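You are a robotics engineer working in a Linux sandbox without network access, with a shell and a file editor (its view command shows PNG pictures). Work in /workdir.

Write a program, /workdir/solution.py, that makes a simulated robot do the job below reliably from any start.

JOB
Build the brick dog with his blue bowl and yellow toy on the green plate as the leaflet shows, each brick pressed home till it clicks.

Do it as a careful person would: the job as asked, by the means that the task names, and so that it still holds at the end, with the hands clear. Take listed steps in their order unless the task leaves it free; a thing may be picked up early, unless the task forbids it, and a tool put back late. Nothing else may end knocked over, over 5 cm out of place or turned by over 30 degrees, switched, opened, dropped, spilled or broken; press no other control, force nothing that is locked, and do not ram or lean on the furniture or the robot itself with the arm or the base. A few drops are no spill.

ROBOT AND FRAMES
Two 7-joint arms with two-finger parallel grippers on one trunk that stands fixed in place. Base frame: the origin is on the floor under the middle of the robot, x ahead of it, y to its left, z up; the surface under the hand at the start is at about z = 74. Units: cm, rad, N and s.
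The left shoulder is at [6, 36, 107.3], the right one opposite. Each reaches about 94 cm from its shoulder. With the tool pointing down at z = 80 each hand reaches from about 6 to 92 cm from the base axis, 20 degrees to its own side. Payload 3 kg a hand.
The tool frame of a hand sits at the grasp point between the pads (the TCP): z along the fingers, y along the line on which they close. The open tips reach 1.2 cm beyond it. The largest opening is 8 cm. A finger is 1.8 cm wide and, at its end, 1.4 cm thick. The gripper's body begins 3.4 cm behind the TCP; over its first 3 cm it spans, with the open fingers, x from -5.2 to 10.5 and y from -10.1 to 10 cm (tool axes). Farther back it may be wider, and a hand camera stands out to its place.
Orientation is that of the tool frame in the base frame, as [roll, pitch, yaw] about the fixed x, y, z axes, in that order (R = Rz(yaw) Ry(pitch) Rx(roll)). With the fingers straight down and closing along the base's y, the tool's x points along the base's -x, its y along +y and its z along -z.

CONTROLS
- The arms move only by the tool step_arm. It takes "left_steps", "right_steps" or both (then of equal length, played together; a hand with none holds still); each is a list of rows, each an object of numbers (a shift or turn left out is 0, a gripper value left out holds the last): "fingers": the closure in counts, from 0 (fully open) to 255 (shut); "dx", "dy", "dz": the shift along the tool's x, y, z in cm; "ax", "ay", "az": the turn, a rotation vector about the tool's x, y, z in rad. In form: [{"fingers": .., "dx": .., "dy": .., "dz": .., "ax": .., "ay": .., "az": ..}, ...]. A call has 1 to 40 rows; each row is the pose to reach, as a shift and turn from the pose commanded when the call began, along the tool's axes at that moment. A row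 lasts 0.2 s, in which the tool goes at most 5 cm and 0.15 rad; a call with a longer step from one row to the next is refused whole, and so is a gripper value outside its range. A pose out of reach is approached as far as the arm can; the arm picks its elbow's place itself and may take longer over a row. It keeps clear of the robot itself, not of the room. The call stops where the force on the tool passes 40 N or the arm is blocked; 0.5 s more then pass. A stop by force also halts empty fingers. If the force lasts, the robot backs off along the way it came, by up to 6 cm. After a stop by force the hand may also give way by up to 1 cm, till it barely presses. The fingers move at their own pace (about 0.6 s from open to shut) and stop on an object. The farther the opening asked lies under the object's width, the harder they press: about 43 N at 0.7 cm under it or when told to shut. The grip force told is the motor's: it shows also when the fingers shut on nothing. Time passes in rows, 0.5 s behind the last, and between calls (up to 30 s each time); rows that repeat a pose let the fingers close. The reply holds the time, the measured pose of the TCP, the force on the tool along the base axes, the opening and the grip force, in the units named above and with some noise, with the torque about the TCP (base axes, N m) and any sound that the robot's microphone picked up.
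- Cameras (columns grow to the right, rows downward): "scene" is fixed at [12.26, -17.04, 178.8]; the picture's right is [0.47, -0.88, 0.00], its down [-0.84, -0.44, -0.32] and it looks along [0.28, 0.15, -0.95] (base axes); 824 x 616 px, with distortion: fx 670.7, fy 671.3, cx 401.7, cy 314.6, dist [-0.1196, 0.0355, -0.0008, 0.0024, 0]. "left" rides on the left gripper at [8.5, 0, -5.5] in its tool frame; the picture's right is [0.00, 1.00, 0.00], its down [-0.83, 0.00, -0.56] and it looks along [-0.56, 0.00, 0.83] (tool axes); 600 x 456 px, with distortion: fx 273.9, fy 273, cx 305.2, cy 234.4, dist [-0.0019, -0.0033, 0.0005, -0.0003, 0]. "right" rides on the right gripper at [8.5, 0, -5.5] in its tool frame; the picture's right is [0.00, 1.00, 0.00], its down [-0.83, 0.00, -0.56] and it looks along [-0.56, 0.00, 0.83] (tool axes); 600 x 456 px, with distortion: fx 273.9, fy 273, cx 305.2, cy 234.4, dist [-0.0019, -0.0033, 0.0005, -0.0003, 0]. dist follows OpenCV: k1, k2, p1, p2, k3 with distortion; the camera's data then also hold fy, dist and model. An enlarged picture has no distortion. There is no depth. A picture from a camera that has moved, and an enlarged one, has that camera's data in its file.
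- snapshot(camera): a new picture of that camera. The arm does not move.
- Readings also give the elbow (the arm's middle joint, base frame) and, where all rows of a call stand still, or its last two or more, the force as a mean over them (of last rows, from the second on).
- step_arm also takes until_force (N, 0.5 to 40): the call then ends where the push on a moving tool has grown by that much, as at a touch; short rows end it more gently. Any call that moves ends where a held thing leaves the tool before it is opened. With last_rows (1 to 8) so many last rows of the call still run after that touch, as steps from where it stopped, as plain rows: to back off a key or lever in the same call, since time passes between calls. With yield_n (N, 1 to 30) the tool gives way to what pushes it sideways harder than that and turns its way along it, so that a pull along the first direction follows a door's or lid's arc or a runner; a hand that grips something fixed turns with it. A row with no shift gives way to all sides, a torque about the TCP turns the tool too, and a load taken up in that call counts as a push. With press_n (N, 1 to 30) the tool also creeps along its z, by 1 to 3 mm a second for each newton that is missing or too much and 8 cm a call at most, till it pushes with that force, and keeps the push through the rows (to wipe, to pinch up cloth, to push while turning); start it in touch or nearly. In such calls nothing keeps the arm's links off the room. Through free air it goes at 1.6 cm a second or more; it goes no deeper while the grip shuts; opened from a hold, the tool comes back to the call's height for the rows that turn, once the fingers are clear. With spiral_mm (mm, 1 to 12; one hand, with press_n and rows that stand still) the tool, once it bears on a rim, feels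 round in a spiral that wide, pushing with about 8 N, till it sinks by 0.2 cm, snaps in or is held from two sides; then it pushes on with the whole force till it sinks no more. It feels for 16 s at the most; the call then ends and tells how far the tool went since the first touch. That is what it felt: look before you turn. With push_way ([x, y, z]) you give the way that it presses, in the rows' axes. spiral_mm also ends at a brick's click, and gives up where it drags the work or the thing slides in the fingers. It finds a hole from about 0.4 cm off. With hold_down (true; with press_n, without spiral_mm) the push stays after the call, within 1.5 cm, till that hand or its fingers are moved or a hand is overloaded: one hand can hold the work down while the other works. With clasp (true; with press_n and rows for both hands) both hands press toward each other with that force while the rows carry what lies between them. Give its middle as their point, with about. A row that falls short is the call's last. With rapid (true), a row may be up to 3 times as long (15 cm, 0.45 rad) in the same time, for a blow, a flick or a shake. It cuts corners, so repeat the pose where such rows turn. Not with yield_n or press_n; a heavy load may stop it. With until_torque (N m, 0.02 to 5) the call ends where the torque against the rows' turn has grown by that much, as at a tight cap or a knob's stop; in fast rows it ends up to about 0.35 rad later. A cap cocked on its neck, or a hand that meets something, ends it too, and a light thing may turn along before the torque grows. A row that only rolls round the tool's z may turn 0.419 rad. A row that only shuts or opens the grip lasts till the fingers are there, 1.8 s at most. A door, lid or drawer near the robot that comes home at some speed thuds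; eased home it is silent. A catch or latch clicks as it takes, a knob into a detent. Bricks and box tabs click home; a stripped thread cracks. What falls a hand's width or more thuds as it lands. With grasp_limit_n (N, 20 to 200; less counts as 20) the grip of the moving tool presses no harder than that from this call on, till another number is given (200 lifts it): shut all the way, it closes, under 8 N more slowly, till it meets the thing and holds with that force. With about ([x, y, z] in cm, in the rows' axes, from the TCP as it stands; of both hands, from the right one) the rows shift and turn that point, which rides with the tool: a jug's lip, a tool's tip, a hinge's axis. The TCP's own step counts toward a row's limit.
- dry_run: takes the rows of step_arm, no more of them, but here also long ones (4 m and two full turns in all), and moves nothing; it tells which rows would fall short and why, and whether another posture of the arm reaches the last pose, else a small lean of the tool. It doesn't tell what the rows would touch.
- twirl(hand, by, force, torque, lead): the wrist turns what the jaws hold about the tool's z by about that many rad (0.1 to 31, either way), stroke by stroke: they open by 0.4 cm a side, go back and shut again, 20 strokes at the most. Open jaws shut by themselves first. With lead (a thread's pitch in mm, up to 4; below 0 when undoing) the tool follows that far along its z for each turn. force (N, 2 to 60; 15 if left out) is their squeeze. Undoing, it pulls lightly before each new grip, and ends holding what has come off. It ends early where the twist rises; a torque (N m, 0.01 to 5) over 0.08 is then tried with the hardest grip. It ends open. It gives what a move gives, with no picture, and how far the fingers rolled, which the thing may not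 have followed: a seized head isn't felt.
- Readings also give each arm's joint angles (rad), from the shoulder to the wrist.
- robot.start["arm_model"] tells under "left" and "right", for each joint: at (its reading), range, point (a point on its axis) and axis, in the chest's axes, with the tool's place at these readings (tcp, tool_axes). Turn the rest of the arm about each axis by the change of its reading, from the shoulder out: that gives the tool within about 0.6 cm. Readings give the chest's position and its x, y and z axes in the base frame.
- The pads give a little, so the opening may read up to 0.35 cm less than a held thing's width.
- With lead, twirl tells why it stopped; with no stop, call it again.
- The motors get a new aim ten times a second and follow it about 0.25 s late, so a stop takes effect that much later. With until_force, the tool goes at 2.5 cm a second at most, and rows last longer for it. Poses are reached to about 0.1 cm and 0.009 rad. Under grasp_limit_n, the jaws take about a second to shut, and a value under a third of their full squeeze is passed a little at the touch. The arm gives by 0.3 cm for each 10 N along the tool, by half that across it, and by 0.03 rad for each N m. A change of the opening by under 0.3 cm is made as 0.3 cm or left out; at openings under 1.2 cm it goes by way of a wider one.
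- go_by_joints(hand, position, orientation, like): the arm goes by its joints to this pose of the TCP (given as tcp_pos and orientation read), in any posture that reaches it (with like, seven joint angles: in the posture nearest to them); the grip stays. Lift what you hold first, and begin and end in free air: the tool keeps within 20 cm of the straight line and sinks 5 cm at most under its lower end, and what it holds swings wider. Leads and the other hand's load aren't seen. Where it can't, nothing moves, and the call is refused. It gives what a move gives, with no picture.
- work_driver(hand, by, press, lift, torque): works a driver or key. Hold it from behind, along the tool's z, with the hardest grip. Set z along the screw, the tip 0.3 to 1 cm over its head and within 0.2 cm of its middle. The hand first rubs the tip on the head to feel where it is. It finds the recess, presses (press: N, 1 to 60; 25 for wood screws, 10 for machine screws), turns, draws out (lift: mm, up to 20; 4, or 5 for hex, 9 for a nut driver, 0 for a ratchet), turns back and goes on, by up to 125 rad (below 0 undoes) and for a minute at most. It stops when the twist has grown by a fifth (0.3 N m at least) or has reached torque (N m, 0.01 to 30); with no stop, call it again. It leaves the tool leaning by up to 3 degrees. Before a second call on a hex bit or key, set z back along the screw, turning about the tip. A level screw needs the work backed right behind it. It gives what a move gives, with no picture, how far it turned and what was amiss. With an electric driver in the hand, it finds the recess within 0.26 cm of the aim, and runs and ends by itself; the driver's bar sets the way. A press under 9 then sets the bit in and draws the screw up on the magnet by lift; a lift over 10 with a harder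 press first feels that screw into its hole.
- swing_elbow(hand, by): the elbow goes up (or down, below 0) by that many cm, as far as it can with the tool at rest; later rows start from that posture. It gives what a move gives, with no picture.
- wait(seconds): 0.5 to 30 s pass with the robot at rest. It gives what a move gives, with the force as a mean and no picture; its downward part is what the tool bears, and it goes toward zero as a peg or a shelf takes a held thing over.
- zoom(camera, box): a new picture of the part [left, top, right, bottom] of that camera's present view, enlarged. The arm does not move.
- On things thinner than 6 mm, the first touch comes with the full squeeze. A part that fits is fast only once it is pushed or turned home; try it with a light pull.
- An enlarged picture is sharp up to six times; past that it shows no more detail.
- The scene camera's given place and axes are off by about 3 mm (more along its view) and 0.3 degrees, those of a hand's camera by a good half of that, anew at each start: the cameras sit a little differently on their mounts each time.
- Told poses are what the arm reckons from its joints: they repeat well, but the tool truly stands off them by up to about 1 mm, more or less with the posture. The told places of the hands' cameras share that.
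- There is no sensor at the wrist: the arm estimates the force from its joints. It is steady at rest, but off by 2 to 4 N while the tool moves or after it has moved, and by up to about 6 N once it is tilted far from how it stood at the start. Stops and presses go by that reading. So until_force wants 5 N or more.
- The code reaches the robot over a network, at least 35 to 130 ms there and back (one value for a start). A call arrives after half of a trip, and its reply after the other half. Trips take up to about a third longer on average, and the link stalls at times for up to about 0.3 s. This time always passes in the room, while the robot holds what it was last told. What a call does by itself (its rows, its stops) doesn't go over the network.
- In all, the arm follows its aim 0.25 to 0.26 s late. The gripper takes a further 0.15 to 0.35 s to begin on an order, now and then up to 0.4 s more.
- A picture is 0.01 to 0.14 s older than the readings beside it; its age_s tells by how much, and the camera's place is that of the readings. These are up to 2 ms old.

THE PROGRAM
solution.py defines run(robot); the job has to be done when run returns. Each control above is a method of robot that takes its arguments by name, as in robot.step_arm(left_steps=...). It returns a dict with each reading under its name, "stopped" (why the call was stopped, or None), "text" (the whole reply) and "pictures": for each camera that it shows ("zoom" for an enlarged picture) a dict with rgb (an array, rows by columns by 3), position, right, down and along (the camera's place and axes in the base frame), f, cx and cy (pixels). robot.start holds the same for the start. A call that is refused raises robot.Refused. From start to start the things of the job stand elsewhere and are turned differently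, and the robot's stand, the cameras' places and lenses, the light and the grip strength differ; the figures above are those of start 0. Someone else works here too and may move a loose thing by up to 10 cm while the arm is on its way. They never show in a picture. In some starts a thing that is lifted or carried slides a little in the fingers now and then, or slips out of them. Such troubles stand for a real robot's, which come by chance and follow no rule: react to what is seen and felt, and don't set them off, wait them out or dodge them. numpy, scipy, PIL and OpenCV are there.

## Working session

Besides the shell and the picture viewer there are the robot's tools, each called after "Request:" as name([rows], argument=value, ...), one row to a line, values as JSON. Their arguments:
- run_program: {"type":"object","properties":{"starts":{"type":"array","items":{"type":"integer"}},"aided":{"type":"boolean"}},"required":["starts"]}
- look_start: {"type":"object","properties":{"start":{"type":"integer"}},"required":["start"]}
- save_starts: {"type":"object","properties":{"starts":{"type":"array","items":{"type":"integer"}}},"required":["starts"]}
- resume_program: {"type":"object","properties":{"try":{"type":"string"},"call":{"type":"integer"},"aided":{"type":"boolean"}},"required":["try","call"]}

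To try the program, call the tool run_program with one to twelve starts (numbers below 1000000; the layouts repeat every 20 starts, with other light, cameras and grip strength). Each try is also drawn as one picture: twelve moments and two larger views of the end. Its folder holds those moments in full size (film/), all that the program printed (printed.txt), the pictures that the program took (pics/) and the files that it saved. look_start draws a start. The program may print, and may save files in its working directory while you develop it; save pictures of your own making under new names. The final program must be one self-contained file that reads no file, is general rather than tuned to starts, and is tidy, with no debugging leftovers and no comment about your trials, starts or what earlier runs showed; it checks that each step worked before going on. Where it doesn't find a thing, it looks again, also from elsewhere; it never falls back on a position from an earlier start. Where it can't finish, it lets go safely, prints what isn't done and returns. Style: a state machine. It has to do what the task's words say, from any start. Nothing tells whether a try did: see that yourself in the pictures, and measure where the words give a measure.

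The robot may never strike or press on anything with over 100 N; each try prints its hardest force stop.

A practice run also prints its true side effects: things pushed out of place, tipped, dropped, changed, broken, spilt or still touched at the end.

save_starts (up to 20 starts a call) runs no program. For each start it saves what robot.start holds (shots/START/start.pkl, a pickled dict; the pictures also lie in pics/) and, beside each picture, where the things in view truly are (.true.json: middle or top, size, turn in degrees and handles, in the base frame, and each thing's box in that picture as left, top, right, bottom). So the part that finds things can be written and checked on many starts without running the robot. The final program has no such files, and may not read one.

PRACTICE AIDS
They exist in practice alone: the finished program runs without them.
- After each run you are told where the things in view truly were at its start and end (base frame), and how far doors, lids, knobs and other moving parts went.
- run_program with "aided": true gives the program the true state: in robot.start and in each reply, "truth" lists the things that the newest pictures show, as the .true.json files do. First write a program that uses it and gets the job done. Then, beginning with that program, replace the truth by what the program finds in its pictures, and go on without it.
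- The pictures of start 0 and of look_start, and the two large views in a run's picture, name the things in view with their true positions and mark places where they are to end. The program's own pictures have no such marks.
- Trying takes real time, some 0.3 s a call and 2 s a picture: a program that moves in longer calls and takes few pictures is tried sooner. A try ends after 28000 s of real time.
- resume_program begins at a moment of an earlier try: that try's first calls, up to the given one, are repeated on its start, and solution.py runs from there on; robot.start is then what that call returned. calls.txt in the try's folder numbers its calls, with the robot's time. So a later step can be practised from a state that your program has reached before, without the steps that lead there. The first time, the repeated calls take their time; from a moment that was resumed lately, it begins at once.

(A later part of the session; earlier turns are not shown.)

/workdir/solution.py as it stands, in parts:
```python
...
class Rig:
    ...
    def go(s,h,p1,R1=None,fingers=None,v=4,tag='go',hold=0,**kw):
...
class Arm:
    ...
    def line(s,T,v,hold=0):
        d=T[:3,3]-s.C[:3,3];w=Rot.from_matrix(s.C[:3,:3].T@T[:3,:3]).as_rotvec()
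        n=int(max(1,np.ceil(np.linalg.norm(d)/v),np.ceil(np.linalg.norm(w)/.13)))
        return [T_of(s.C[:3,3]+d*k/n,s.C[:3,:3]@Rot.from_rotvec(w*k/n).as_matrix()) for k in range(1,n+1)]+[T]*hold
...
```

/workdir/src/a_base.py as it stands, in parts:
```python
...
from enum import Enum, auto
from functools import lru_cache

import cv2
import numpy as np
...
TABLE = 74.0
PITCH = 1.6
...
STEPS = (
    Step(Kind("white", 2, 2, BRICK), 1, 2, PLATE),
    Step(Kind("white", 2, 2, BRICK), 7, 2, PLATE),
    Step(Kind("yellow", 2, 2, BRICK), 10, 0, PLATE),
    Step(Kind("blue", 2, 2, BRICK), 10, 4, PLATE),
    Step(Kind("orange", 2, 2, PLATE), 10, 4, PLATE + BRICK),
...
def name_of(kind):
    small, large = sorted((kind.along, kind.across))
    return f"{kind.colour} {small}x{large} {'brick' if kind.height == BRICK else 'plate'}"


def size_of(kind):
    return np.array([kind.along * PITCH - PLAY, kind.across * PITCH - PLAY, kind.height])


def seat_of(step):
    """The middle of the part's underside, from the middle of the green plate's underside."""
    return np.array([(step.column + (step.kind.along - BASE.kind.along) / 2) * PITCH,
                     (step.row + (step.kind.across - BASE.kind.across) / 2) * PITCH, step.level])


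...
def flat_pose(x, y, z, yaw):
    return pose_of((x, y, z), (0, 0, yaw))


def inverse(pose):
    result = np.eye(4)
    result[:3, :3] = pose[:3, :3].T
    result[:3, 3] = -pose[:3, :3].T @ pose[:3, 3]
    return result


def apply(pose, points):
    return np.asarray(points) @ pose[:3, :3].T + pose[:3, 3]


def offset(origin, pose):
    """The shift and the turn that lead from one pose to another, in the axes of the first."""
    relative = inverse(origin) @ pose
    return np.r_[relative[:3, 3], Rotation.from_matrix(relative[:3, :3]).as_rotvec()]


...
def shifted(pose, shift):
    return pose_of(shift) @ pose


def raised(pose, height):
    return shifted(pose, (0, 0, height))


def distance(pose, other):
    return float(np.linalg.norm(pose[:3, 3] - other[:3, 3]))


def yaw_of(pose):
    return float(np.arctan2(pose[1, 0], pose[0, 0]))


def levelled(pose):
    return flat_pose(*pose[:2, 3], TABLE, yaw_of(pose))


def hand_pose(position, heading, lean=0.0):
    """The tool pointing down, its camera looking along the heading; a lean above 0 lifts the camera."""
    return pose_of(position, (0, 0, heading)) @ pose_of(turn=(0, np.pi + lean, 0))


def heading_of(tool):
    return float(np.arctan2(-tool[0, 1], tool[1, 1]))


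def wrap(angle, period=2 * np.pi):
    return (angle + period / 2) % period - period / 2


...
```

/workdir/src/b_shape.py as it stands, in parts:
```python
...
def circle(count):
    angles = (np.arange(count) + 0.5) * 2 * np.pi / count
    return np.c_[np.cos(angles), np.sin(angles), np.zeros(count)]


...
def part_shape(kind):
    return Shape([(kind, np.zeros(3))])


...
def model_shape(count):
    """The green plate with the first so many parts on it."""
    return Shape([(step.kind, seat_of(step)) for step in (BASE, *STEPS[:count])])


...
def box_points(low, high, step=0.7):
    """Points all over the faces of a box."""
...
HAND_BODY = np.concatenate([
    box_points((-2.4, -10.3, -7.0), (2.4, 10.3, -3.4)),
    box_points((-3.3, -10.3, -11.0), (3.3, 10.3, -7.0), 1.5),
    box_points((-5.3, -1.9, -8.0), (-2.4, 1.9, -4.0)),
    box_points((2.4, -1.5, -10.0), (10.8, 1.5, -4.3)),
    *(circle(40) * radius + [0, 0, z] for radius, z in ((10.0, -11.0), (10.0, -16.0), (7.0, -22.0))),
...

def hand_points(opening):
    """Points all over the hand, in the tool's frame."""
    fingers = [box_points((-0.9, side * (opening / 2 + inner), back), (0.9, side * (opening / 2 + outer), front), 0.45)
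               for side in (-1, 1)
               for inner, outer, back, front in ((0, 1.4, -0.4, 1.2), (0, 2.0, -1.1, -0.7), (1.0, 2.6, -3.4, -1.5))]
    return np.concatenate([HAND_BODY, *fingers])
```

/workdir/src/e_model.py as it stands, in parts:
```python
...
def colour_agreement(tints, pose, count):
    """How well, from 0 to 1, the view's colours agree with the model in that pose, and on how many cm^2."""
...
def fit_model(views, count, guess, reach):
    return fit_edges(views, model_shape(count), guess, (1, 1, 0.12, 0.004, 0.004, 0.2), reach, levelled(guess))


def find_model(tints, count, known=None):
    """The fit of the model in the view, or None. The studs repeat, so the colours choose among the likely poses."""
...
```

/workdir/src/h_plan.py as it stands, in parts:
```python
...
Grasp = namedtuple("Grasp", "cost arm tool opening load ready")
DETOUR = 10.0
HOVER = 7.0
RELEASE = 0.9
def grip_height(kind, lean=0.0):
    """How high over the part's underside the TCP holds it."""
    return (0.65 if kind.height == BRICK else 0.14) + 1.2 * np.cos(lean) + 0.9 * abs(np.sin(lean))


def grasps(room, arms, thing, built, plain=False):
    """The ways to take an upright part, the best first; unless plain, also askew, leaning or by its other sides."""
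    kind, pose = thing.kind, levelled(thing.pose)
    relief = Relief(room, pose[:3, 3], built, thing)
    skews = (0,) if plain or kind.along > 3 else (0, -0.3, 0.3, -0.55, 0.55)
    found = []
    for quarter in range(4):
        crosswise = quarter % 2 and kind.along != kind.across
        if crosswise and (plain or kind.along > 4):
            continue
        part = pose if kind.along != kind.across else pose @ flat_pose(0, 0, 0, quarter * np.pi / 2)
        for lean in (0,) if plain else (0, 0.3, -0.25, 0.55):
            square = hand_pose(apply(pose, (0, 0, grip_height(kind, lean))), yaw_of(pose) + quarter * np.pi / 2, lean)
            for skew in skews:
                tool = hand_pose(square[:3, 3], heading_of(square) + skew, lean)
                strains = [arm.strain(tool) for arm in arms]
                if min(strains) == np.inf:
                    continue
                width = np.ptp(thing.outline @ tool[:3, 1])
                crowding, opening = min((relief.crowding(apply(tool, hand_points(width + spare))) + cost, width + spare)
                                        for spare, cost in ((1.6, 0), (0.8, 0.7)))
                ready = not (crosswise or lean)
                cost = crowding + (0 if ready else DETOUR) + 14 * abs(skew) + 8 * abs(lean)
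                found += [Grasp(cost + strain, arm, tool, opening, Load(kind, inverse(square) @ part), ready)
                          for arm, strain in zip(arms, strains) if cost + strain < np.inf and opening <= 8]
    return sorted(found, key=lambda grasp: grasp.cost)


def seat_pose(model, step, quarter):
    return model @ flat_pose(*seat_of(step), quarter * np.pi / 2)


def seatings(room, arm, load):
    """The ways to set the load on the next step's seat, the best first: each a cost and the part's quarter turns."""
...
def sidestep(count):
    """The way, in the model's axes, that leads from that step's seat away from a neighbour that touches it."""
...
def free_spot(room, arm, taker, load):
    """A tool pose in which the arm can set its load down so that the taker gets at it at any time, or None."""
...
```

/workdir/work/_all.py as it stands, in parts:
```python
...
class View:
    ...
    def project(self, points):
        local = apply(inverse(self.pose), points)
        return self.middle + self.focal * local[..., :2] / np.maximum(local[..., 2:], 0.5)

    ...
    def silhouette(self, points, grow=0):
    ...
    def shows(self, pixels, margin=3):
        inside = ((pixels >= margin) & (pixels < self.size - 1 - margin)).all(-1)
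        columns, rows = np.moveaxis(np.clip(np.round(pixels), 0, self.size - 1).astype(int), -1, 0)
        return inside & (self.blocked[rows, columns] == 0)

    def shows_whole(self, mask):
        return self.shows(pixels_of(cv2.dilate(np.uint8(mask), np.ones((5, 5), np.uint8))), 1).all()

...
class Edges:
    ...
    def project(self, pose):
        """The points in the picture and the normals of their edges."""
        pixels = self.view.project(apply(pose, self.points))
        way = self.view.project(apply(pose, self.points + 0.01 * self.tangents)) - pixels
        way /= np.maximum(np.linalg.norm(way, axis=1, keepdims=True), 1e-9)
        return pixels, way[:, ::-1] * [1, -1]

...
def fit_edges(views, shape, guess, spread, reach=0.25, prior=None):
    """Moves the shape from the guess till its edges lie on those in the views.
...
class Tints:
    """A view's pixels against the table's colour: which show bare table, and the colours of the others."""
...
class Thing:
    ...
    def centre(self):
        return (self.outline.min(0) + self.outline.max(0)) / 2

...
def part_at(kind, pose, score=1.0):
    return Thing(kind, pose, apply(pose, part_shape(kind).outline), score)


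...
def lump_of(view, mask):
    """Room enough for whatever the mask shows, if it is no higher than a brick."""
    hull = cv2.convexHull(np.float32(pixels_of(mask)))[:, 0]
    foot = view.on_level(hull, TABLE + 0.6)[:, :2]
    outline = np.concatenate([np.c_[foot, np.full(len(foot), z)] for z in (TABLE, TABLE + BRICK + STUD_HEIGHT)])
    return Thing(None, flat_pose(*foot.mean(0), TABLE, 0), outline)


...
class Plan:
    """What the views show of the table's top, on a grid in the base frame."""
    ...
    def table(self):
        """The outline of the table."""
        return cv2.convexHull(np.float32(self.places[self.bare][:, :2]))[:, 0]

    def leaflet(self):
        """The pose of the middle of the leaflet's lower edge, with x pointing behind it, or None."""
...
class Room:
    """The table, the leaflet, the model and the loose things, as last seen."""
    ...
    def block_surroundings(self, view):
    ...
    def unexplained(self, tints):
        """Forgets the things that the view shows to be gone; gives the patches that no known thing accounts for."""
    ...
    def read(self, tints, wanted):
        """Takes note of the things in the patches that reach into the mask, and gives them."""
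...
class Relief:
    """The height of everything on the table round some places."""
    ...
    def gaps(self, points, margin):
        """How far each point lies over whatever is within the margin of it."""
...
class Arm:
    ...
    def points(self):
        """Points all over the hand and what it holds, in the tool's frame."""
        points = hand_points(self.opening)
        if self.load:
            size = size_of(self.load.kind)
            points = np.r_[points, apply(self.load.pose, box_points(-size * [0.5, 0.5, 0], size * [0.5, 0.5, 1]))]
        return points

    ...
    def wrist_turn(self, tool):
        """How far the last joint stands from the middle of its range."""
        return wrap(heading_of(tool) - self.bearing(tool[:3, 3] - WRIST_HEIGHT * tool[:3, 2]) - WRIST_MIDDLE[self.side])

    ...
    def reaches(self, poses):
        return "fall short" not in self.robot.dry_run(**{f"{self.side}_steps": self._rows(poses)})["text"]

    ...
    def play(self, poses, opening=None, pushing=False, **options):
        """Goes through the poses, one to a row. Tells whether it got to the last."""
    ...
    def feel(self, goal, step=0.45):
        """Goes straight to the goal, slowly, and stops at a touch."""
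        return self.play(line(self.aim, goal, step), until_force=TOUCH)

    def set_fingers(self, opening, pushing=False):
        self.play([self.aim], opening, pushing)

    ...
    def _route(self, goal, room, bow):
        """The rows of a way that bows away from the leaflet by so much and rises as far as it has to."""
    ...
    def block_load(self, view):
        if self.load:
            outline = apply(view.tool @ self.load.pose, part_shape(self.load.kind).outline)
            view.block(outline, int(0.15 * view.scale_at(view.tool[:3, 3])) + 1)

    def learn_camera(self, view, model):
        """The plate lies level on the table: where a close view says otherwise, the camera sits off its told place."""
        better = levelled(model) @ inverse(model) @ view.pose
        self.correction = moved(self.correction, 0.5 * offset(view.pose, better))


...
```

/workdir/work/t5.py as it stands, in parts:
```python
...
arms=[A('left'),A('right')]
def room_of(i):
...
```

View /workdir/shots/2/pics/000_scene.png

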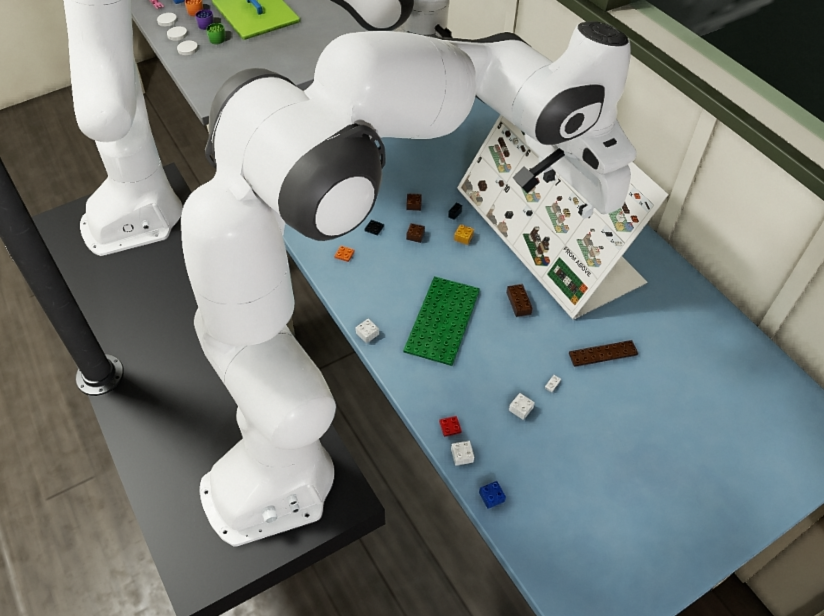

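```bash
cd /workdir; python - <<'E'
p='src/h_plan.py'; s=open(p).read()
a=s.index('def grasps('); b=s.index('def seat_pose')
s=s[:a]+'''def grasps(room, arms, thing, built, plain=False):
    """The ways to take an upright part, the best first. Unless plain: also askew, leaning, by an end or crosswise."""
    kind, pose = thing.kind, levelled(thing.pose)
    relief = Relief(room, pose[:3, 3], built, thing)
    end = (kind.along - 2) * PITCH / 2
    skews = (0,) if plain or kind.along > 3 else (0, -0.3, 0.3, -0.55, 0.55)
    leans = (0,) if plain else (0, 0.3, -0.25, 0.55)
    slides = (0,) if plain or kind.along < 4 else (0, -end / 2, end / 2, -end, end)
    found = []
    for quarter, skew, lean, slide in product(range(4), skews, leans, slides):
        crosswise = quarter % 2 and kind.along != kind.across
        if crosswise and (plain or slide or kind.along > 4):
            continue
        point, heading = apply(pose, (slide, 0, grip_height(kind, lean))), yaw_of(pose) + quarter * np.pi / 2
        tool = hand_pose(point, heading + skew, lean)
        strains = [arm.strain(tool) for arm in arms]
        if min(strains) == np.inf:
            continue
        width = np.ptp(thing.outline @ tool[:3, 1])
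        crowding, opening = min((relief.crowding(apply(tool, hand_points(width + spare))) + cost, width + spare)
                                for spare, cost in ((1.6, 0), (0.8, 0.7)))
        part = pose if kind.along != kind.across else pose @ flat_pose(0, 0, 0, quarter * np.pi / 2)
        load = Load(kind, inverse(hand_pose(point, heading, lean)) @ part)
        ready = not (crosswise or lean or slide)
        cost = crowding + (0 if ready else DETOUR) + 14 * abs(skew) + 8 * abs(lean) + 0.3 * abs(slide)
        found += [Grasp(cost + strain, arm, tool, opening, load, ready)
                  for arm, strain in zip(arms, strains) if cost + strain < np.inf and opening <= 8]
    return sorted(found, key=lambda grasp: grasp.cost)


'''+s[b:]
open(p,'w').write(s)
p='src/a_base.py'; s=open(p).read()
s=s.replace("from functools import lru_cache\n","from functools import lru_cache\nfrom itertools import product\n")
open(p,'w').write(s)
p='src/b_shape.py'; s=open(p).read()
s=s.replace('''def hand_points(opening):
    """Points all over the hand, in the tool's frame."""
    fingers = [box_points((-0.9, side * (opening / 2 + inner), back), (0.9, side * (opening / 2 + outer), front), 0.45)
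               for side in (-1, 1)
               for inner, outer, back, front in ((0, 1.4, -0.4, 1.2), (0, 2.0, -1.1, -0.7), (1.0, 2.6, -3.4, -1.5))]
    return np.concatenate([HAND_BODY, *fingers])
''','''FINGER = np.concatenate([
    box_points((-0.9, 0.0, -0.4), (0.9, 1.4, 1.2), 0.45),
    box_points((-0.9, 0.0, -1.1), (0.9, 2.0, -0.7), 0.45),
    box_points((-1.1, 1.0, -3.4), (1.1, 2.6, -1.5)),
])


def hand_points(opening):
    """Points all over the hand, in the tool's frame."""
    finger = FINGER + [0, opening / 2, 0]
    return np.concatenate([HAND_BODY, finger, finger * [1, -1, 1]])
''').replace("\n])\n\n\nFINGER","\n])\nFINGER")
open(p,'w').write(s)
E
cat > src/i_job.py <<'E'
# ---------------------------------------------------------------- the job

class State(Enum):
    SURVEY = auto()
    CHOOSE = auto()
    SEARCH = auto()
    APPROACH = auto()
    GRASP = auto()
    CARRY = auto()
    SET_DOWN = auto()
    ALIGN = auto()
    PRESS = auto()
    VERIFY = auto()
    FINISH = auto()
    GIVE_UP = auto()
    DONE = auto()


class SceneChanged(Exception):
    """The plate or the leaflet is not where it was."""


class LoadLost(Exception):
    """The part is no longer in the fingers."""


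# Where the left hand surveys the table from, as x, y, z and heading; the right hand stands opposite.
OUTER_VIEWS = ((36, 54, 108, 0.0), (42, 50, 110, -0.5), (34, 58, 106, 0.3))
INNER_VIEWS = ((36, 18, 108, 0.0), (41, 22, 112, 0.3), (33, 24, 106, -0.35))
PATIENCE = 70


class Job:
    def __init__(self, robot):
        self.robot = robot
        self.arms = [Arm(robot, side) for side in SHOULDERS]
        self.room = Room()
        self.arm = self.thing = self.grasp_plan = self.quarter = None
        self.refused = []
        self.tries = Counter()
        self.trouble = ""

    def run(self):
        state = State.SURVEY
        while state is not State.DONE:
            self.tries["states"] += 1
            if self.tries["states"] == PATIENCE:
                state = self.fail("too many tries")
            state = self.attend(state)

    def attend(self, state):
        try:
            return getattr(self, state.name.lower())()
        except SceneChanged:
            return State.SURVEY
        except LoadLost:
            print("The part has left the fingers.")
            self.arm.load = None
            return State.SEARCH
        except self.robot.Refused as refusal:
            return State.DONE if state is State.GIVE_UP else self.fail(f"a call was refused: {refusal}")

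    def fail(self, trouble):
        self.trouble = trouble
        return State.GIVE_UP

    @property
    def step(self):
        return STEPS[self.room.built]

    # ---- looking

    def tints(self, arm, points=None):
        view = arm.view(points)
        arm.block_load(view)
        self.room.block_surroundings(view)
        return Tints(view, arm.table_tint)

    def look(self, arm):
        """Brings the map up to date with all that the hand's camera shows."""
        tints = self.tints(arm)
        agreement, area = colour_agreement(tints, self.room.model, self.room.built)
        if area > 40 and agreement < 0.7:
            self.follow_model(tints)
        for patch, scale in self.room.unexplained(tints):
            if patch.sum() > 150 * scale ** 2:
                continue
            lump = lump_of(tints.view, patch)
            if tints.view.shows_whole(patch):
                self.examine(arm, lump)
            else:
                self.room.add(lump)
        return tints

    def examine(self, arm, thing):
        """What an enlarged picture shows in the thing's place."""
        around = np.concatenate([thing.outline + shift for shift in 1.5 * circle(4)])
        tints = self.tints(arm, around)
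        return self.room.read(tints, tints.view.silhouette(thing.outline) > 0)

    def follow_model(self, tints):
        fit = find_model(tints, self.room.built, self.room.model)
        if fit is None or tints.view.shows(tints.view.project(apply(fit.pose, model_shape(0).outline))).mean() < 0.55:
            raise SceneChanged
        self.room.model = fit.pose

    def measure_load(self, view=None):
        """Finds out how the part sits in the fingers."""
        arm = self.arm
        kind, expected = arm.load
        shape = part_shape(kind)
        self.check_grip()
        view = view or arm.view(apply(arm.tool @ expected, shape.outline))
        fit = fit_load(view, kind, view.tool @ expected)
        arm.load = Load(kind, inverse(view.tool) @ fit.pose)

    def check_grip(self):
        width = np.ptp(apply(self.arm.load.pose, part_shape(self.arm.load.kind).outline)[:, 1])
        if self.arm.opening < width - 0.7:
            raise LoadLost

    # ---- moving

    def lookout(self, arm, views, round_=0):
        x, y, z, heading = views[round_ % len(views)]
        side = np.sign(arm.shoulder[1])
        return hand_pose((x, side * y, z), side * heading)

    def travel(self, arm, goal, opening=None):
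        arrived = arm.travel(goal, self.room, opening)
        if arm.load:
            self.check_grip()
        return arrived

    def take_over(self, arm):
        """Gives the table to one arm; the other waits at its side."""
        for other in self.arms:
            if other is not arm and distance(other.aim, self.lookout(other, OUTER_VIEWS)) > 1:
                self.travel(other, self.lookout(other, OUTER_VIEWS))
        self.arm = arm

    def let_go(self, spare):
        arm = self.arm
        arm.set_fingers(min(8.0, arm.opening + 0.13 + spare))
        arm.load = None

    # ---- states

    def survey(self):
        """Finds the table, the leaflet, the plate and the loose parts from four places."""
        room, round_ = self.room, self.tries["survey"]
        self.tries["survey"] += 1
        if round_ > 4:
            return self.fail("the green plate is not to be found")
        all_tints = []
        for views in (OUTER_VIEWS, INNER_VIEWS):
            for arm in sorted(self.arms, key=lambda arm: arm is not self.arm):
                self.travel(arm, self.lookout(arm, views, round_))
            for arm in self.arms:
                view = arm.view()
                arm.block_load(view)
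                all_tints.append(Tints(view))
                arm.table_tint = all_tints[-1].table_tint
        plan = Plan(all_tints)
        room.table, leaflet = plan.table(), plan.leaflet()
        room.leaflet = room.leaflet if leaflet is None else leaflet
        for tints in all_tints:
            room.block_surroundings(tints.view)
        tints = max((Tints(tints.view) for tints in all_tints), key=lambda tints: tints.of("green").sum())
        fit = find_model(tints, room.built)
        if fit is None or room.leaflet is None and round_ < 2:
            return State.SURVEY
        room.model = fit.pose
        for arm in self.arms:
            self.look(arm)
        for arm in self.arms:
            self.travel(arm, self.lookout(arm, OUTER_VIEWS))
            self.look(arm)
        return State.CARRY if self.arm and self.arm.load else State.CHOOSE

    def choose(self):
        """Picks the part for the next step, or one that the growing dog would soon shut in."""
        room = self.room
        if room.built == len(STEPS):
            return State.FINISH
        options = [(self.best_grasp(thing), thing) for thing in self.in_the_way()]
        options = [option for option in options if option[0]]
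        if not options:
            options = [(self.best_grasp(thing), thing) for thing in room.things if thing.kind == self.step.kind]
            options = [option for option in options if option[0]]
        if not options:
            return State.SEARCH
        self.grasp_plan, self.thing = min(options, key=lambda option: option[0].cost + 0.02 * distance(
            option[1].pose, room.model))
        return State.APPROACH

    def in_the_way(self):
        """The parts that are easy to take now but will not be once the next part is on the model."""
        room = self.room
        for thing in room.things:
            later = [count for count in range(room.built + 1, len(STEPS)) if STEPS[count].kind == thing.kind]
            if thing.upright and later and thing.kind != self.step.kind and distance(thing.pose, room.model) < 22:
                now, soon, then = (min((grasp.cost for grasp in grasps(room, self.arms, thing, count, True)), default=99)
                                   for count in (room.built, room.built + 1, later[-1]))
                if then > 5 and soon > max(now + 1, 2.5):
                    yield thing

    def best_grasp(self, thing, arms=None):
        room = self.room
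        if not thing.upright:
            return None
        for plain in (True, False):
            found = []
            for grasp in grasps(room, arms or self.arms, thing, room.built, plain):
                if not any(grasp.arm is arm and np.abs(offset(tool, grasp.tool) * np.repeat((0.1, 1), 3)).max() < 0.12
                           for arm, tool in self.refused):
                    relay = grasp.ready and thing.kind == self.step.kind and not self.can_seat(grasp.arm, grasp.load)
                    turn = abs(grasp.arm.wrist_turn(grasp.tool) - grasp.arm.wrist_turn(grasp.arm.aim))
                    found.append(grasp._replace(cost=grasp.cost + DETOUR * relay + 0.15 * turn + 0.3 * (grasp.arm is not self.arm)))
                if len(found) > 7:
                    break
            best = min(found, key=lambda grasp: grasp.cost, default=None)
            if best and (best.cost < 5 or not plain):
                return best
        return None

    def can_seat(self, arm, load):
        ways = seatings(self.room, arm, load)
        return bool(ways) and (ways[0][0] < 3.5 or arm is self.builder())

    def builder(self):
        """The arm that gets at the plate best."""
        return min(self.arms, key=lambda arm: abs(np.linalg.norm(self.room.model[:2, 3] - arm.shoulder) - 48))

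    def search(self):
        """Looks for the part that is needed: closely at all that is in doubt, and then over the whole table."""
        room = self.room
        self.tries["search"] += 1
        if self.arm:
            self.travel(self.arm, raised(self.arm.aim, max(0, TABLE + 18 - self.arm.aim[2, 3])))
            self.look(self.arm)
        if any(thing.kind == self.step.kind and self.best_grasp(thing) for thing in room.things):
            return State.CHOOSE
        needed = Counter(step.kind for step in STEPS[room.built:])
        seen = Counter(thing.kind for thing in room.things)
        doubtful = [thing for thing in room.things
                    if not thing.inspected and (not thing.upright or seen[thing.kind] > needed[thing.kind])]
        if not doubtful:
            if self.tries["survey"] > 3:
                return self.fail(f"no {name_of(self.step.kind)} is to be had")
            room.things = []
            return State.SURVEY
        thing = doubtful[0]
        thing.inspected = True
        views = [(arm.strain(tool) + 0.1 * abs(arm.wrist_turn(tool)), index, arm, tool) for index, (arm, tool) in enumerate(
            (arm, hand_pose((*(thing.centre[:2] - 3 * np.array([np.cos(heading), np.sin(heading)])), TABLE + 12), heading))
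            for arm in self.arms for heading in np.arange(8) * np.pi / 4)]
        cost, _, arm, tool = min(views)
        if cost < np.inf:
            self.take_over(arm)
            lack = -Relief(room, tool[:3, 3], room.built).gaps(apply(tool, arm.points()), 1.6).min()
            self.travel(arm, raised(tool, max(0, lack + 1)))
            self.look(arm)
            self.examine(arm, thing)
        return State.SEARCH

    def approach(self):
        """Brings the hand over the part and looks at it closely."""
        plan, thing = self.grasp_plan, self.thing
        self.take_over(plan.arm)
        if not self.travel(plan.arm, raised(plan.tool, HOVER), plan.opening):
            self.refused.append((plan.arm, plan.tool))
            return State.CHOOSE
        self.look(plan.arm)
        found = [other for other in self.examine(plan.arm, thing) if other.kind == thing.kind]
        if not found:
            if thing in self.room.things:
                self.room.things.remove(thing)
            return State.CHOOSE
        self.thing = min(found, key=lambda other: distance(other.pose, thing.pose))
        self.thing.inspected = True
        self.grasp_plan = self.best_grasp(self.thing)
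        if self.grasp_plan is None:
            return State.CHOOSE
        change = offset(plan.tool, self.grasp_plan.tool)
        if self.grasp_plan.arm is not plan.arm or np.linalg.norm(change[:3]) > 1.5 or np.linalg.norm(change[3:]) > 0.35:
            return State.APPROACH
        return State.GRASP

    def grasp(self):
        """Goes down on the part, takes it and makes sure that it came along."""
        arm, plan = self.arm, self.grasp_plan
        if not arm.reaches([raised(plan.tool, 3), plan.tool]):
            self.refused.append((arm, plan.tool))
            return State.CHOOSE
        over = raised(plan.tool, 3)
        arm.play(line(arm.aim, raised(plan.tool, HOVER - 1)) + line(raised(plan.tool, HOVER - 1), over, 1.5), plan.opening)
        arm.feel(plan.tool)
        if distance(arm.tool, plan.tool) > 0.3:
            arm.go(raised(arm.aim, HOVER))
            self.tries["blocked"] += 1
            if self.tries["blocked"] > 1:
                self.refused.append((arm, plan.tool))
            return State.APPROACH
        arm.set_fingers(0.0)
        width = np.ptp(apply(plan.load.pose, part_shape(plan.load.kind).outline)[:, 1])
        if not -0.45 < arm.opening - width < 0.1:
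            arm.set_fingers(max(plan.opening, min(8, arm.opening + 1)))
            arm.go(raised(plan.tool, HOVER))
            return State.APPROACH
        self.room.things.remove(self.thing)
        arm.load = plan.load
        arm.go(raised(plan.tool, 4.0), 1.4)
        self.measure_load()
        return State.CARRY

    def carry(self):
        """Takes the part over its seat, or to a free spot where it cannot go straight onto the model."""
        arm, room = self.arm, self.room
        self.take_over(arm)
        if arm.load.kind != self.step.kind or not self.grasp_plan.ready or not self.can_seat(arm, arm.load):
            return State.SET_DOWN
        self.quarter = seatings(room, arm, arm.load)[0][1]
        if not self.travel(arm, raised(self.seated(), 6.0)):
            return State.CARRY
        tints = self.tints(arm)
        before = room.model
        self.follow_model(tints)
        if distance(before, room.model) > 1.5 or abs(wrap(yaw_of(before) - yaw_of(room.model))) > 0.2:
            self.look(arm)
            return State.CARRY
        arm.learn_camera(tints.view, room.model)
        return State.ALIGN

    def seated(self):
        """The tool's pose with the part on its seat."""
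        return seat_pose(self.room.model, self.step, self.quarter) @ inverse(self.arm.load.pose)

    def set_down(self):
        arm, room = self.arm, self.room
        tool = free_spot(room, arm, self.builder(), arm.load)
        if tool is None:
            return self.fail("no free spot on the table")
        if not self.travel(arm, raised(tool, 5.0)):
            return State.SET_DOWN
        self.look(arm)
        self.measure_load()
        spot = free_spot(room, arm, self.builder(), arm.load)
        if spot is None or distance(spot, tool) > 1.5 or np.linalg.norm(offset(spot, tool)[3:]) > 0.3:
            return State.SET_DOWN
        arm.go(raised(spot, 2.8))
        arm.feel(raised(spot, 0.05))
        self.check_grip()
        room.add(part_at(arm.load.kind, levelled(arm.tool @ arm.load.pose)))
        self.let_go(1.6)
        arm.go(raised(arm.aim, HOVER), 2.4)
        return State.CHOOSE

    def align(self):
        """Holds the part just over the studs and measures it against the model in the same pictures."""
        arm, room = self.arm, self.room
        self.measure_load()
        aside = 0.3 * room.model[:3, :3] @ sidestep(room.built)
        goal = shifted(self.seated(), aside + [0, 0, 1.1])
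        if arm.aim[2, 3] > goal[2, 3] + 2.5:
            arm.go(raised(goal, 2.0), 1.2)
        if not arm.feel(goal):
            self.check_grip()
            arm.go(raised(arm.aim, 3.0))
            return State.CARRY
        self.check_grip()
        part = apply(arm.tool @ arm.load.pose, part_shape(arm.load.kind).outline)
        wide, close = arm.view(), arm.view(np.concatenate([part + shift for shift in 1.5 * circle(4)]))
        self.measure_load(close)
        for view in (wide, close):
            arm.block_load(view)
        fit = fit_model([wide, close], room.built, room.model, 0.2)
        if fit.support < 0.3 or distance(fit.pose, room.model) > 0.45:
            arm.go(raised(arm.aim, 4.0))
            return State.CARRY
        room.model = fit.pose
        return State.PRESS

    def press(self):
        """Presses the part straight down till it clicks."""
        arm = self.arm
        seated = self.seated()
        self.tries["press"] += 1
        arm.go(raised(seated, 0.7), 0.2)
        self.check_grip()
        force = min(34, 8 + 2.2 * studs_under(self.room.built))
        for extra in (0, 7, 14):
            arm.play(line(arm.aim, raised(seated, -(force + extra) / STIFFNESS), 0.15) + [raised(seated, -(force + extra) / STIFFNESS)],
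                     pushing=True, until_force=min(36, force + extra + 8))
            clicked, lack = arm.clicked, arm.tool[2, 3] - seated[2, 3]
            if clicked or lack > 0.3:
                break
        arm.play([raised(arm.tool, 0.0)] * 2, pushing=True)
        if clicked or arm.clicked:
            self.let_go(RELEASE)
            arm.go(raised(arm.aim, HOVER), 2.4)
            return State.VERIFY
        if self.tries["press"] > 5:
            return self.fail(f"the {name_of(self.step.kind)} does not click")
        arm.go(raised(seated, 1.1), 0.3)
        return State.ALIGN

    def verify(self):
        """Makes sure that the part has stayed on its seat."""
        arm, room = self.arm, self.room
        room.built += 1
        tints = self.tints(arm)
        self.follow_model(tints)
        print(f"{room.built} of {len(STEPS)}: the {name_of(STEPS[room.built - 1].kind)} is home.")
        self.tries.clear()
        self.refused.clear()
        return State.CHOOSE

    def finish(self):
        self.take_over(None)
        print("The dog, his bowl and his toy are built.")
        return State.DONE

    def give_up(self):
        print(f"Not done, since {self.trouble}. Still to go on: "
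              + ", ".join(name_of(step.kind) for step in STEPS[self.room.built:]) + ".")
        if self.arm and self.arm.load:
            self.arm.go(raised(self.arm.aim, 1.5))
            self.set_down()
        self.take_over(None)
        return State.DONE


def run(robot):
    Job(robot).run()
E
cat >> src/e_model.py <<'E'
def studs_under(count):
    """How many studs that step's part goes onto."""
    step = STEPS[count]
    local = model_shape(count).studs - seat_of(step)
    return int((np.abs(local) < size_of(step.kind) * [0.5, 0.5, 0.1]).all(1).sum())


# ---------------------------------------------------------------- the part in the fingers

def fit_load(view, kind, expected):
    return fit_edges([view], part_shape(kind), expected, (0.3, 0.2, 0.12, 0.004, 0.006, 0.006), 0.25)


E
cat > src/z_dev.py <<'E'


# ================================================================ development only
import pickle as _pk, time as _time, traceback as _tb
np.set_printoptions(precision=2, suppress=True, linewidth=200)
_log = open("log.txt", "w", buffering=1)
_S = {"n": 0, "t": 0, "state": ""}
def L(*a): print("%6.1f" % _S["t"], *a, file=_log)
def _wrap(owner, name, after):
    get = owner.get if isinstance(owner, dict) else lambda n: getattr(owner, n)
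    f = get(name)
    def g(*a, **k):
        r = f(*a, **k); after(r, *a, **k); return r
    if isinstance(owner, dict): owner[name] = g
    else: setattr(owner, name, g)
def _p(T): return "[%.2f %.2f %.2f y%.1f]" % (*T[:3, 3], np.degrees(yaw_of(T)))
def _o(o): return "mm%s mrad%s" % (np.round(o[:3] * 10, 1), np.round(o[3:] * 1000).astype(int))
def _play(r, arm, poses, opening=None, pushing=False, **k):
    q = arm.reply; _S["t"] = q["t"]
    L("   ", arm.side[0], len(poses), "rows ->", np.round(poses[-1][:3, 3], 2), "h%.0f" % np.degrees(heading_of(poses[-1])), "err", _o(offset(poses[-1], arm.tool)), "F", q[arm.side + "_wrist_force"],
      "o", arm.opening, q.get("heard") or "", q["stopped"] or "", "" if r else "FALSE", "until" if k else "")
_wrap(Arm, "play", _play)
def _view(v, arm, points=None):
    _S["n"] += 1; job = _S["job"]; room = job.room
    name = "v%03d_%d_%s%s" % (_S["n"], room.built, _S["state"], "" if points is None else "_z")
    cv2.imwrite(name + ".png", v.rgb[..., ::-1])
    _pk.dump(dict(f=v.focal, middle=v.middle, told=v.told, correction=arm.correction, tool=v.tool, opening=arm.opening, side=arm.side, tint=arm.table_tint,
                  load=arm.load and (tuple(arm.load.kind), arm.load.pose), built=room.built, model=room.model, table=room.table, leaflet=room.leaflet, quarter=job.quarter,
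                  things=[(t.kind and tuple(t.kind), t.pose, t.outline) for t in room.things]), open(name + ".pkl", "wb"))
    L("    pic", name)
_wrap(Arm, "view", _view)
_wrap(Arm, "reaches", lambda r, *a: r or L("    dry run: falls short"))
_wrap(Arm, "learn_camera", lambda r, arm, *a: L("    correction", _o(offset(np.eye(4), arm.correction))))
_wrap(Room, "add", lambda r, room, t: L("    +", name_of(t.kind) if t.kind else "lump %s" % np.ptp(t.outline, axis=0)[:2], _p(t.pose), "%.2f" % t.score, "" if t.upright or not t.kind else "TUMBLED", "" if r else "(not added)"))
_wrap(globals(), "fit_load", lambda r, view, kind, e: L("    load", _o(offset(e, r.pose)), "sup %.2f" % r.support, "in hand", np.round((inverse(view.tool) @ r.pose)[:3, 3], 2)))
_wrap(globals(), "fit_model", lambda r, views, n, g, reach: L("    model", _p(r.pose), _o(offset(g, r.pose)), "sup %.2f" % r.support))
_wrap(globals(), "find_model", lambda r, tints, n, known=None: L("    found", r and (_p(r.pose), "agree %.2f area %.0f" % colour_agreement(tints, r.pose, n))))
_attend = Job.attend
def attend(self, state):
    _S["job"], _S["state"] = self, state.name
    t = _time.process_time()
    L(state.name, self.room.built, name_of(self.step.kind) if self.room.built < len(STEPS) else "")
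    try: new = _attend(self, state)
    except Exception:
        L(_tb.format_exc()); raise
    if state is State.CHOOSE and new is State.APPROACH:
        g = self.grasp_plan; L("    plan", g.arm.side, name_of(g.load.kind), "cost %.1f" % g.cost, "ready", g.ready, "cpu %.1f" % (_time.process_time() - t))
    if state is State.SURVEY: L("    things", Counter(name_of(t.kind) if t.kind else "lump" for t in self.room.things), "leaflet", self.room.leaflet is not None and _p(self.room.leaflet))
    return new
Job.attend = attend
_let_go = Job.let_go
def let_go(self, spare):
    if _S["state"] == "PRESS":
        arm = self.arm; v = arm.view(apply(arm.tool @ arm.load.pose, part_shape(arm.load.kind).outline * [2, 2, 1]))
        L("    seated off aim", _o(offset(self.seated(), arm.tool)))
    _let_go(self, spare)
Job.let_go = let_go
E
cat > build.sh <<'E'
#!/bin/bash
# build.sh [final]
cd /workdir
if [ "$1" = final ]; then cat src/[a-y]_*.py > solution.py; else cat src/[a-z]_*.py > solution.py; fi
python -m py_compile solution.py && wc -l solution.py
E
chmod +x build.sh; ./build.sh; python -m pyflakes solution.py 2>&1 | head
cd work; cat > t6.py <<'E'
from t5 import *
for s in (1,2,4,7,9,10,12,14,16,19):
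    V=[load(f) for f in sorted(glob.glob(f'../runs/007_start{s}/p*sv.pkl'))]
    TT=[Tints(v) for v in V];P=Plan(TT);R=Room();R.table=P.table();R.leaflet=P.leaflet()
    t0=time.time()
    for v in V:R.block_surroundings(v)
    TT=[Tints(v) for v in V]
    t=max(TT,key=lambda t:t.of('green').sum());f=find_model(t,0);R.model=f.pose
    print(s,f.pose[:3,3]-room_of(s).model[:3,3],round(f.support,2),np.round(colour_agreement(t,f.pose,0),2),[len(R.unexplained(t)) for t in TT],end=' ')
    for f in sorted(glob.glob(f'../runs/007_start{s}/p*zm.pkl')):
        v=load(f);R.block_surroundings(v);t=Tints(v,TT[0].table_tint if v.hand=='left' else TT[1].table_tint)
        for p,sc in R.unexplained(t): R.read(t,p)
    need=Counter(st.kind for st in STEPS);seen=Counter(t.kind for t in R.things if t.upright)
    print('missing',[name_of(k) for k in need-seen],'extra',[name_of(k) for k in seen-need],'other',[(t.kind and name_of(t.kind),t.centre[:2].round().tolist()) for t in R.things if not t.upright],round(time.time()-t0,1))
    out=[]
    for b,st in enumerate(STEPS):
        R.built=b
        T=[t for t in R.things if t.kind==st.kind]
        if not T: continue
        G=[(grasps(R,arms,t,b),t) for t in T];G.sort(key=lambda g:g[0][0].cost if g[0] else 99)
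        g,t=G[0]
        if not g or g[0].cost>3:
            g0=grasps(R,arms,t,min(b,5))
            out.append('pick%d:%.1f/%.1f'%(b,g[0].cost if g else 99,g0[0].cost if g0 else 99))
        R.things.remove(t)
        L=Load(st.kind,inverse(hand_pose((0,0,grip_height(st.kind)),0)))
        q=seatings(R,arms[1],L)
        if not q or q[0][0]>2.5: out.append('seat%d:%.1f'%(b,q[0][0] if q else 99))
    t0=time.time();sp=free_spot(R,arms[0],arms[1],L);t1=time.time()
    rt=arms[1]._route(raised(g[0].tool,7),R,0)
    print('    ',out,sp[:3,3],round(t1-t0,1),len(rt),round(time.time()-t1,2))
E
python t6.py
```

```text
1661 solution.py
python3.13: No module named pyflakes
1 [0.05  0.02  0.041] 0.67 [  0.99 209.95] [11, 13, 18, 20] missing [] extra [] other [(None, [28.0, 24.0]), (None, [41.0, 49.0]), (None, [60.0, 49.0]), (None, [41.0, -87.0]), (None, [55.0, -87.0]), (None, [28.0, -48.0]), (None, [28.0, -37.0]), (None, [28.0, -8.0]), (None, [79.0, -88.0])] 1.8
     [] [36.75 24.25 75.85] 0.0 11 0.01
2 [ 0.002  0.405 -0.051] 0.66 [  0.98 201.13] [11, 13, 15, 21] missing ['black 1x2 brick'] extra [] other [(None, [28.0, 24.0]), (None, [41.0, 49.0]), (None, [60.0, 49.0]), (None, [28.0, -60.0]), (None, [41.0, -87.0]), (None, [56.0, -88.0]), (None, [28.0, -50.0]), (None, [28.0, -37.0]), (None, [28.0, -8.0]), (None, [79.0, -88.0]), (None, [48.0, -25.0]), (None, [64.0, 1.0])] 1.8
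     ['pick5:11.9/11.9', 'pick6:10.0/10.0'] [37.   24.   75.85] 0.0 14 0.01
4 [-0.057 -0.122  0.016] 0.56 [  0.98 174.35] [10, 11, 23, 16] missing ['yellow 2x2 brick', 'black 1x2 brick'] extra ['black 1x2 plate'] other [(None, [33.0, 18.0]), (None, [70.0, 2.0]), (None, [33.0, 32.0]), (None, [33.0, 49.0]), (None, [44.0, 59.0]), (None, [60.0, 59.0]), (None, [44.0, -78.0]), (None, [54.0, -78.0]), (None, [33.0, -10.0]), (None, [72.0, -78.0])] 1.6
     ['pick15:5.4/0.0'] [41.5  21.75 75.85] 0.0 18 0.01
7 [0.115 0.022 0.028] 0.56 [  0.98 173.63] [9, 12, 19, 22] missing [] extra [] other [(None, [37.0, 20.0]), (None, [46.0, 55.0]), (None, [61.0, 55.0]), (None, [46.0, -82.0]), (None, [55.0, -82.0]), (None, [37.0, 46.0]), (None, [75.0, -83.0])] 1.5
     [] [43.25 20.25 75.85] 0.0 34 0.02
9 [-0.006 -0.129  0.021] 0.58 [  0.98 172.95] [10, 11, 19, 17] missing [] extra [] other [(None, [44.0, 59.0]), (None, [60.0, 59.0]), (None, [44.0, -78.0]), (None, [54.0, -78.0]), (None, [33.0, 31.0]), (None, [72.0, -78.0]), (None, [33.0, 10.0])] 1.5
     ['pick11:7.7/0.0'] [38.75 21.75 75.85] 0.0 21 0.02
10 [-0.682  0.466 -0.021] 0.47 [  0.97 163.18] [14, 8, 22, 17] missing ['red 2x2 plate'] extra [] other [(None, [28.0, 24.0]), (None, [28.0, 41.0]), (None, [41.0, 74.0]), (None, [55.0, 74.0]), (None, [41.0, -62.0]), (None, [60.0, -62.0]), (None, [28.0, -34.0]), (None, [29.0, -3.0]), (None, [80.0, 75.0]), (None, [62.0, -27.0])] 1.8
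     [] [36.5  24.75 75.85] 0.0 24 0.02
12 [-0.176 -0.208 -0.044] 0.49 [  0.98 163.79] [12, 14, 19, 20] missing [] extra [] other [(None, [44.0, -92.0]), (None, [59.0, -92.0]), (None, [43.0, 44.0]), (None, [56.0, 44.0]), (None, [33.0, -28.0]), (None, [33.0, -49.0]), (None, [83.0, -92.0]), (None, [33.0, -19.0]), (None, [33.0, 10.0]), (None, [81.0, 44.0])] 1.8
     [] [38.5  22.25 75.85] 0.0 22 0.01
14 [-0.145 -0.331 -0.026] 0.62 [  0.98 188.05] [9, 13, 15, 17] missing ['yellow 2x2 brick'] extra [] other [(None, [45.0, 44.0]), (None, [75.0, 44.0]), (None, [42.0, -93.0]), (None, [58.0, -93.0]), ('yellow 2x2 brick', [33.0, -16.0]), (None, [40.0, 44.0]), (None, [56.0, 44.0]), (None, [82.0, -93.0]), (None, [81.0, 44.0])] 1.8
     [] [37.25 22.   75.85] 0.0 21 0.01
16 [-0.109 -0.009  0.061] 0.64 [  0.99 188.26] [12, 12, 19, 21] missing [] extra [] other [(None, [46.0, 54.0]), (None, [61.0, 54.0]), (None, [46.0, -82.0]), (None, [55.0, -82.0]), (None, [37.0, -43.0]), (None, [75.0, -83.0]), (None, [37.0, -23.0]), (None, [37.0, 7.0]), (None, [37.0, 15.0])] 1.6
     [] [43.25 20.25 75.85] 0.0 21 0.02
19 [-0.009 -0.278  0.059] 0.6 [  0.99 171.7 ] [12, 9, 20, 20] missing [] extra [] other [(None, [28.0, 24.0]), (None, [50.0, 65.0]), (None, [65.0, 65.0]), (None, [41.0, 64.0]), (None, [41.0, -72.0]), (None, [60.0, -72.0]), (None, [28.0, -48.0]), (None, [28.0, -37.0]), (None, [28.0, 3.0]), (None, [28.0, -23.0])] 1.6
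     [] [36.75 24.25 75.85] 0.0 18 0.01
```

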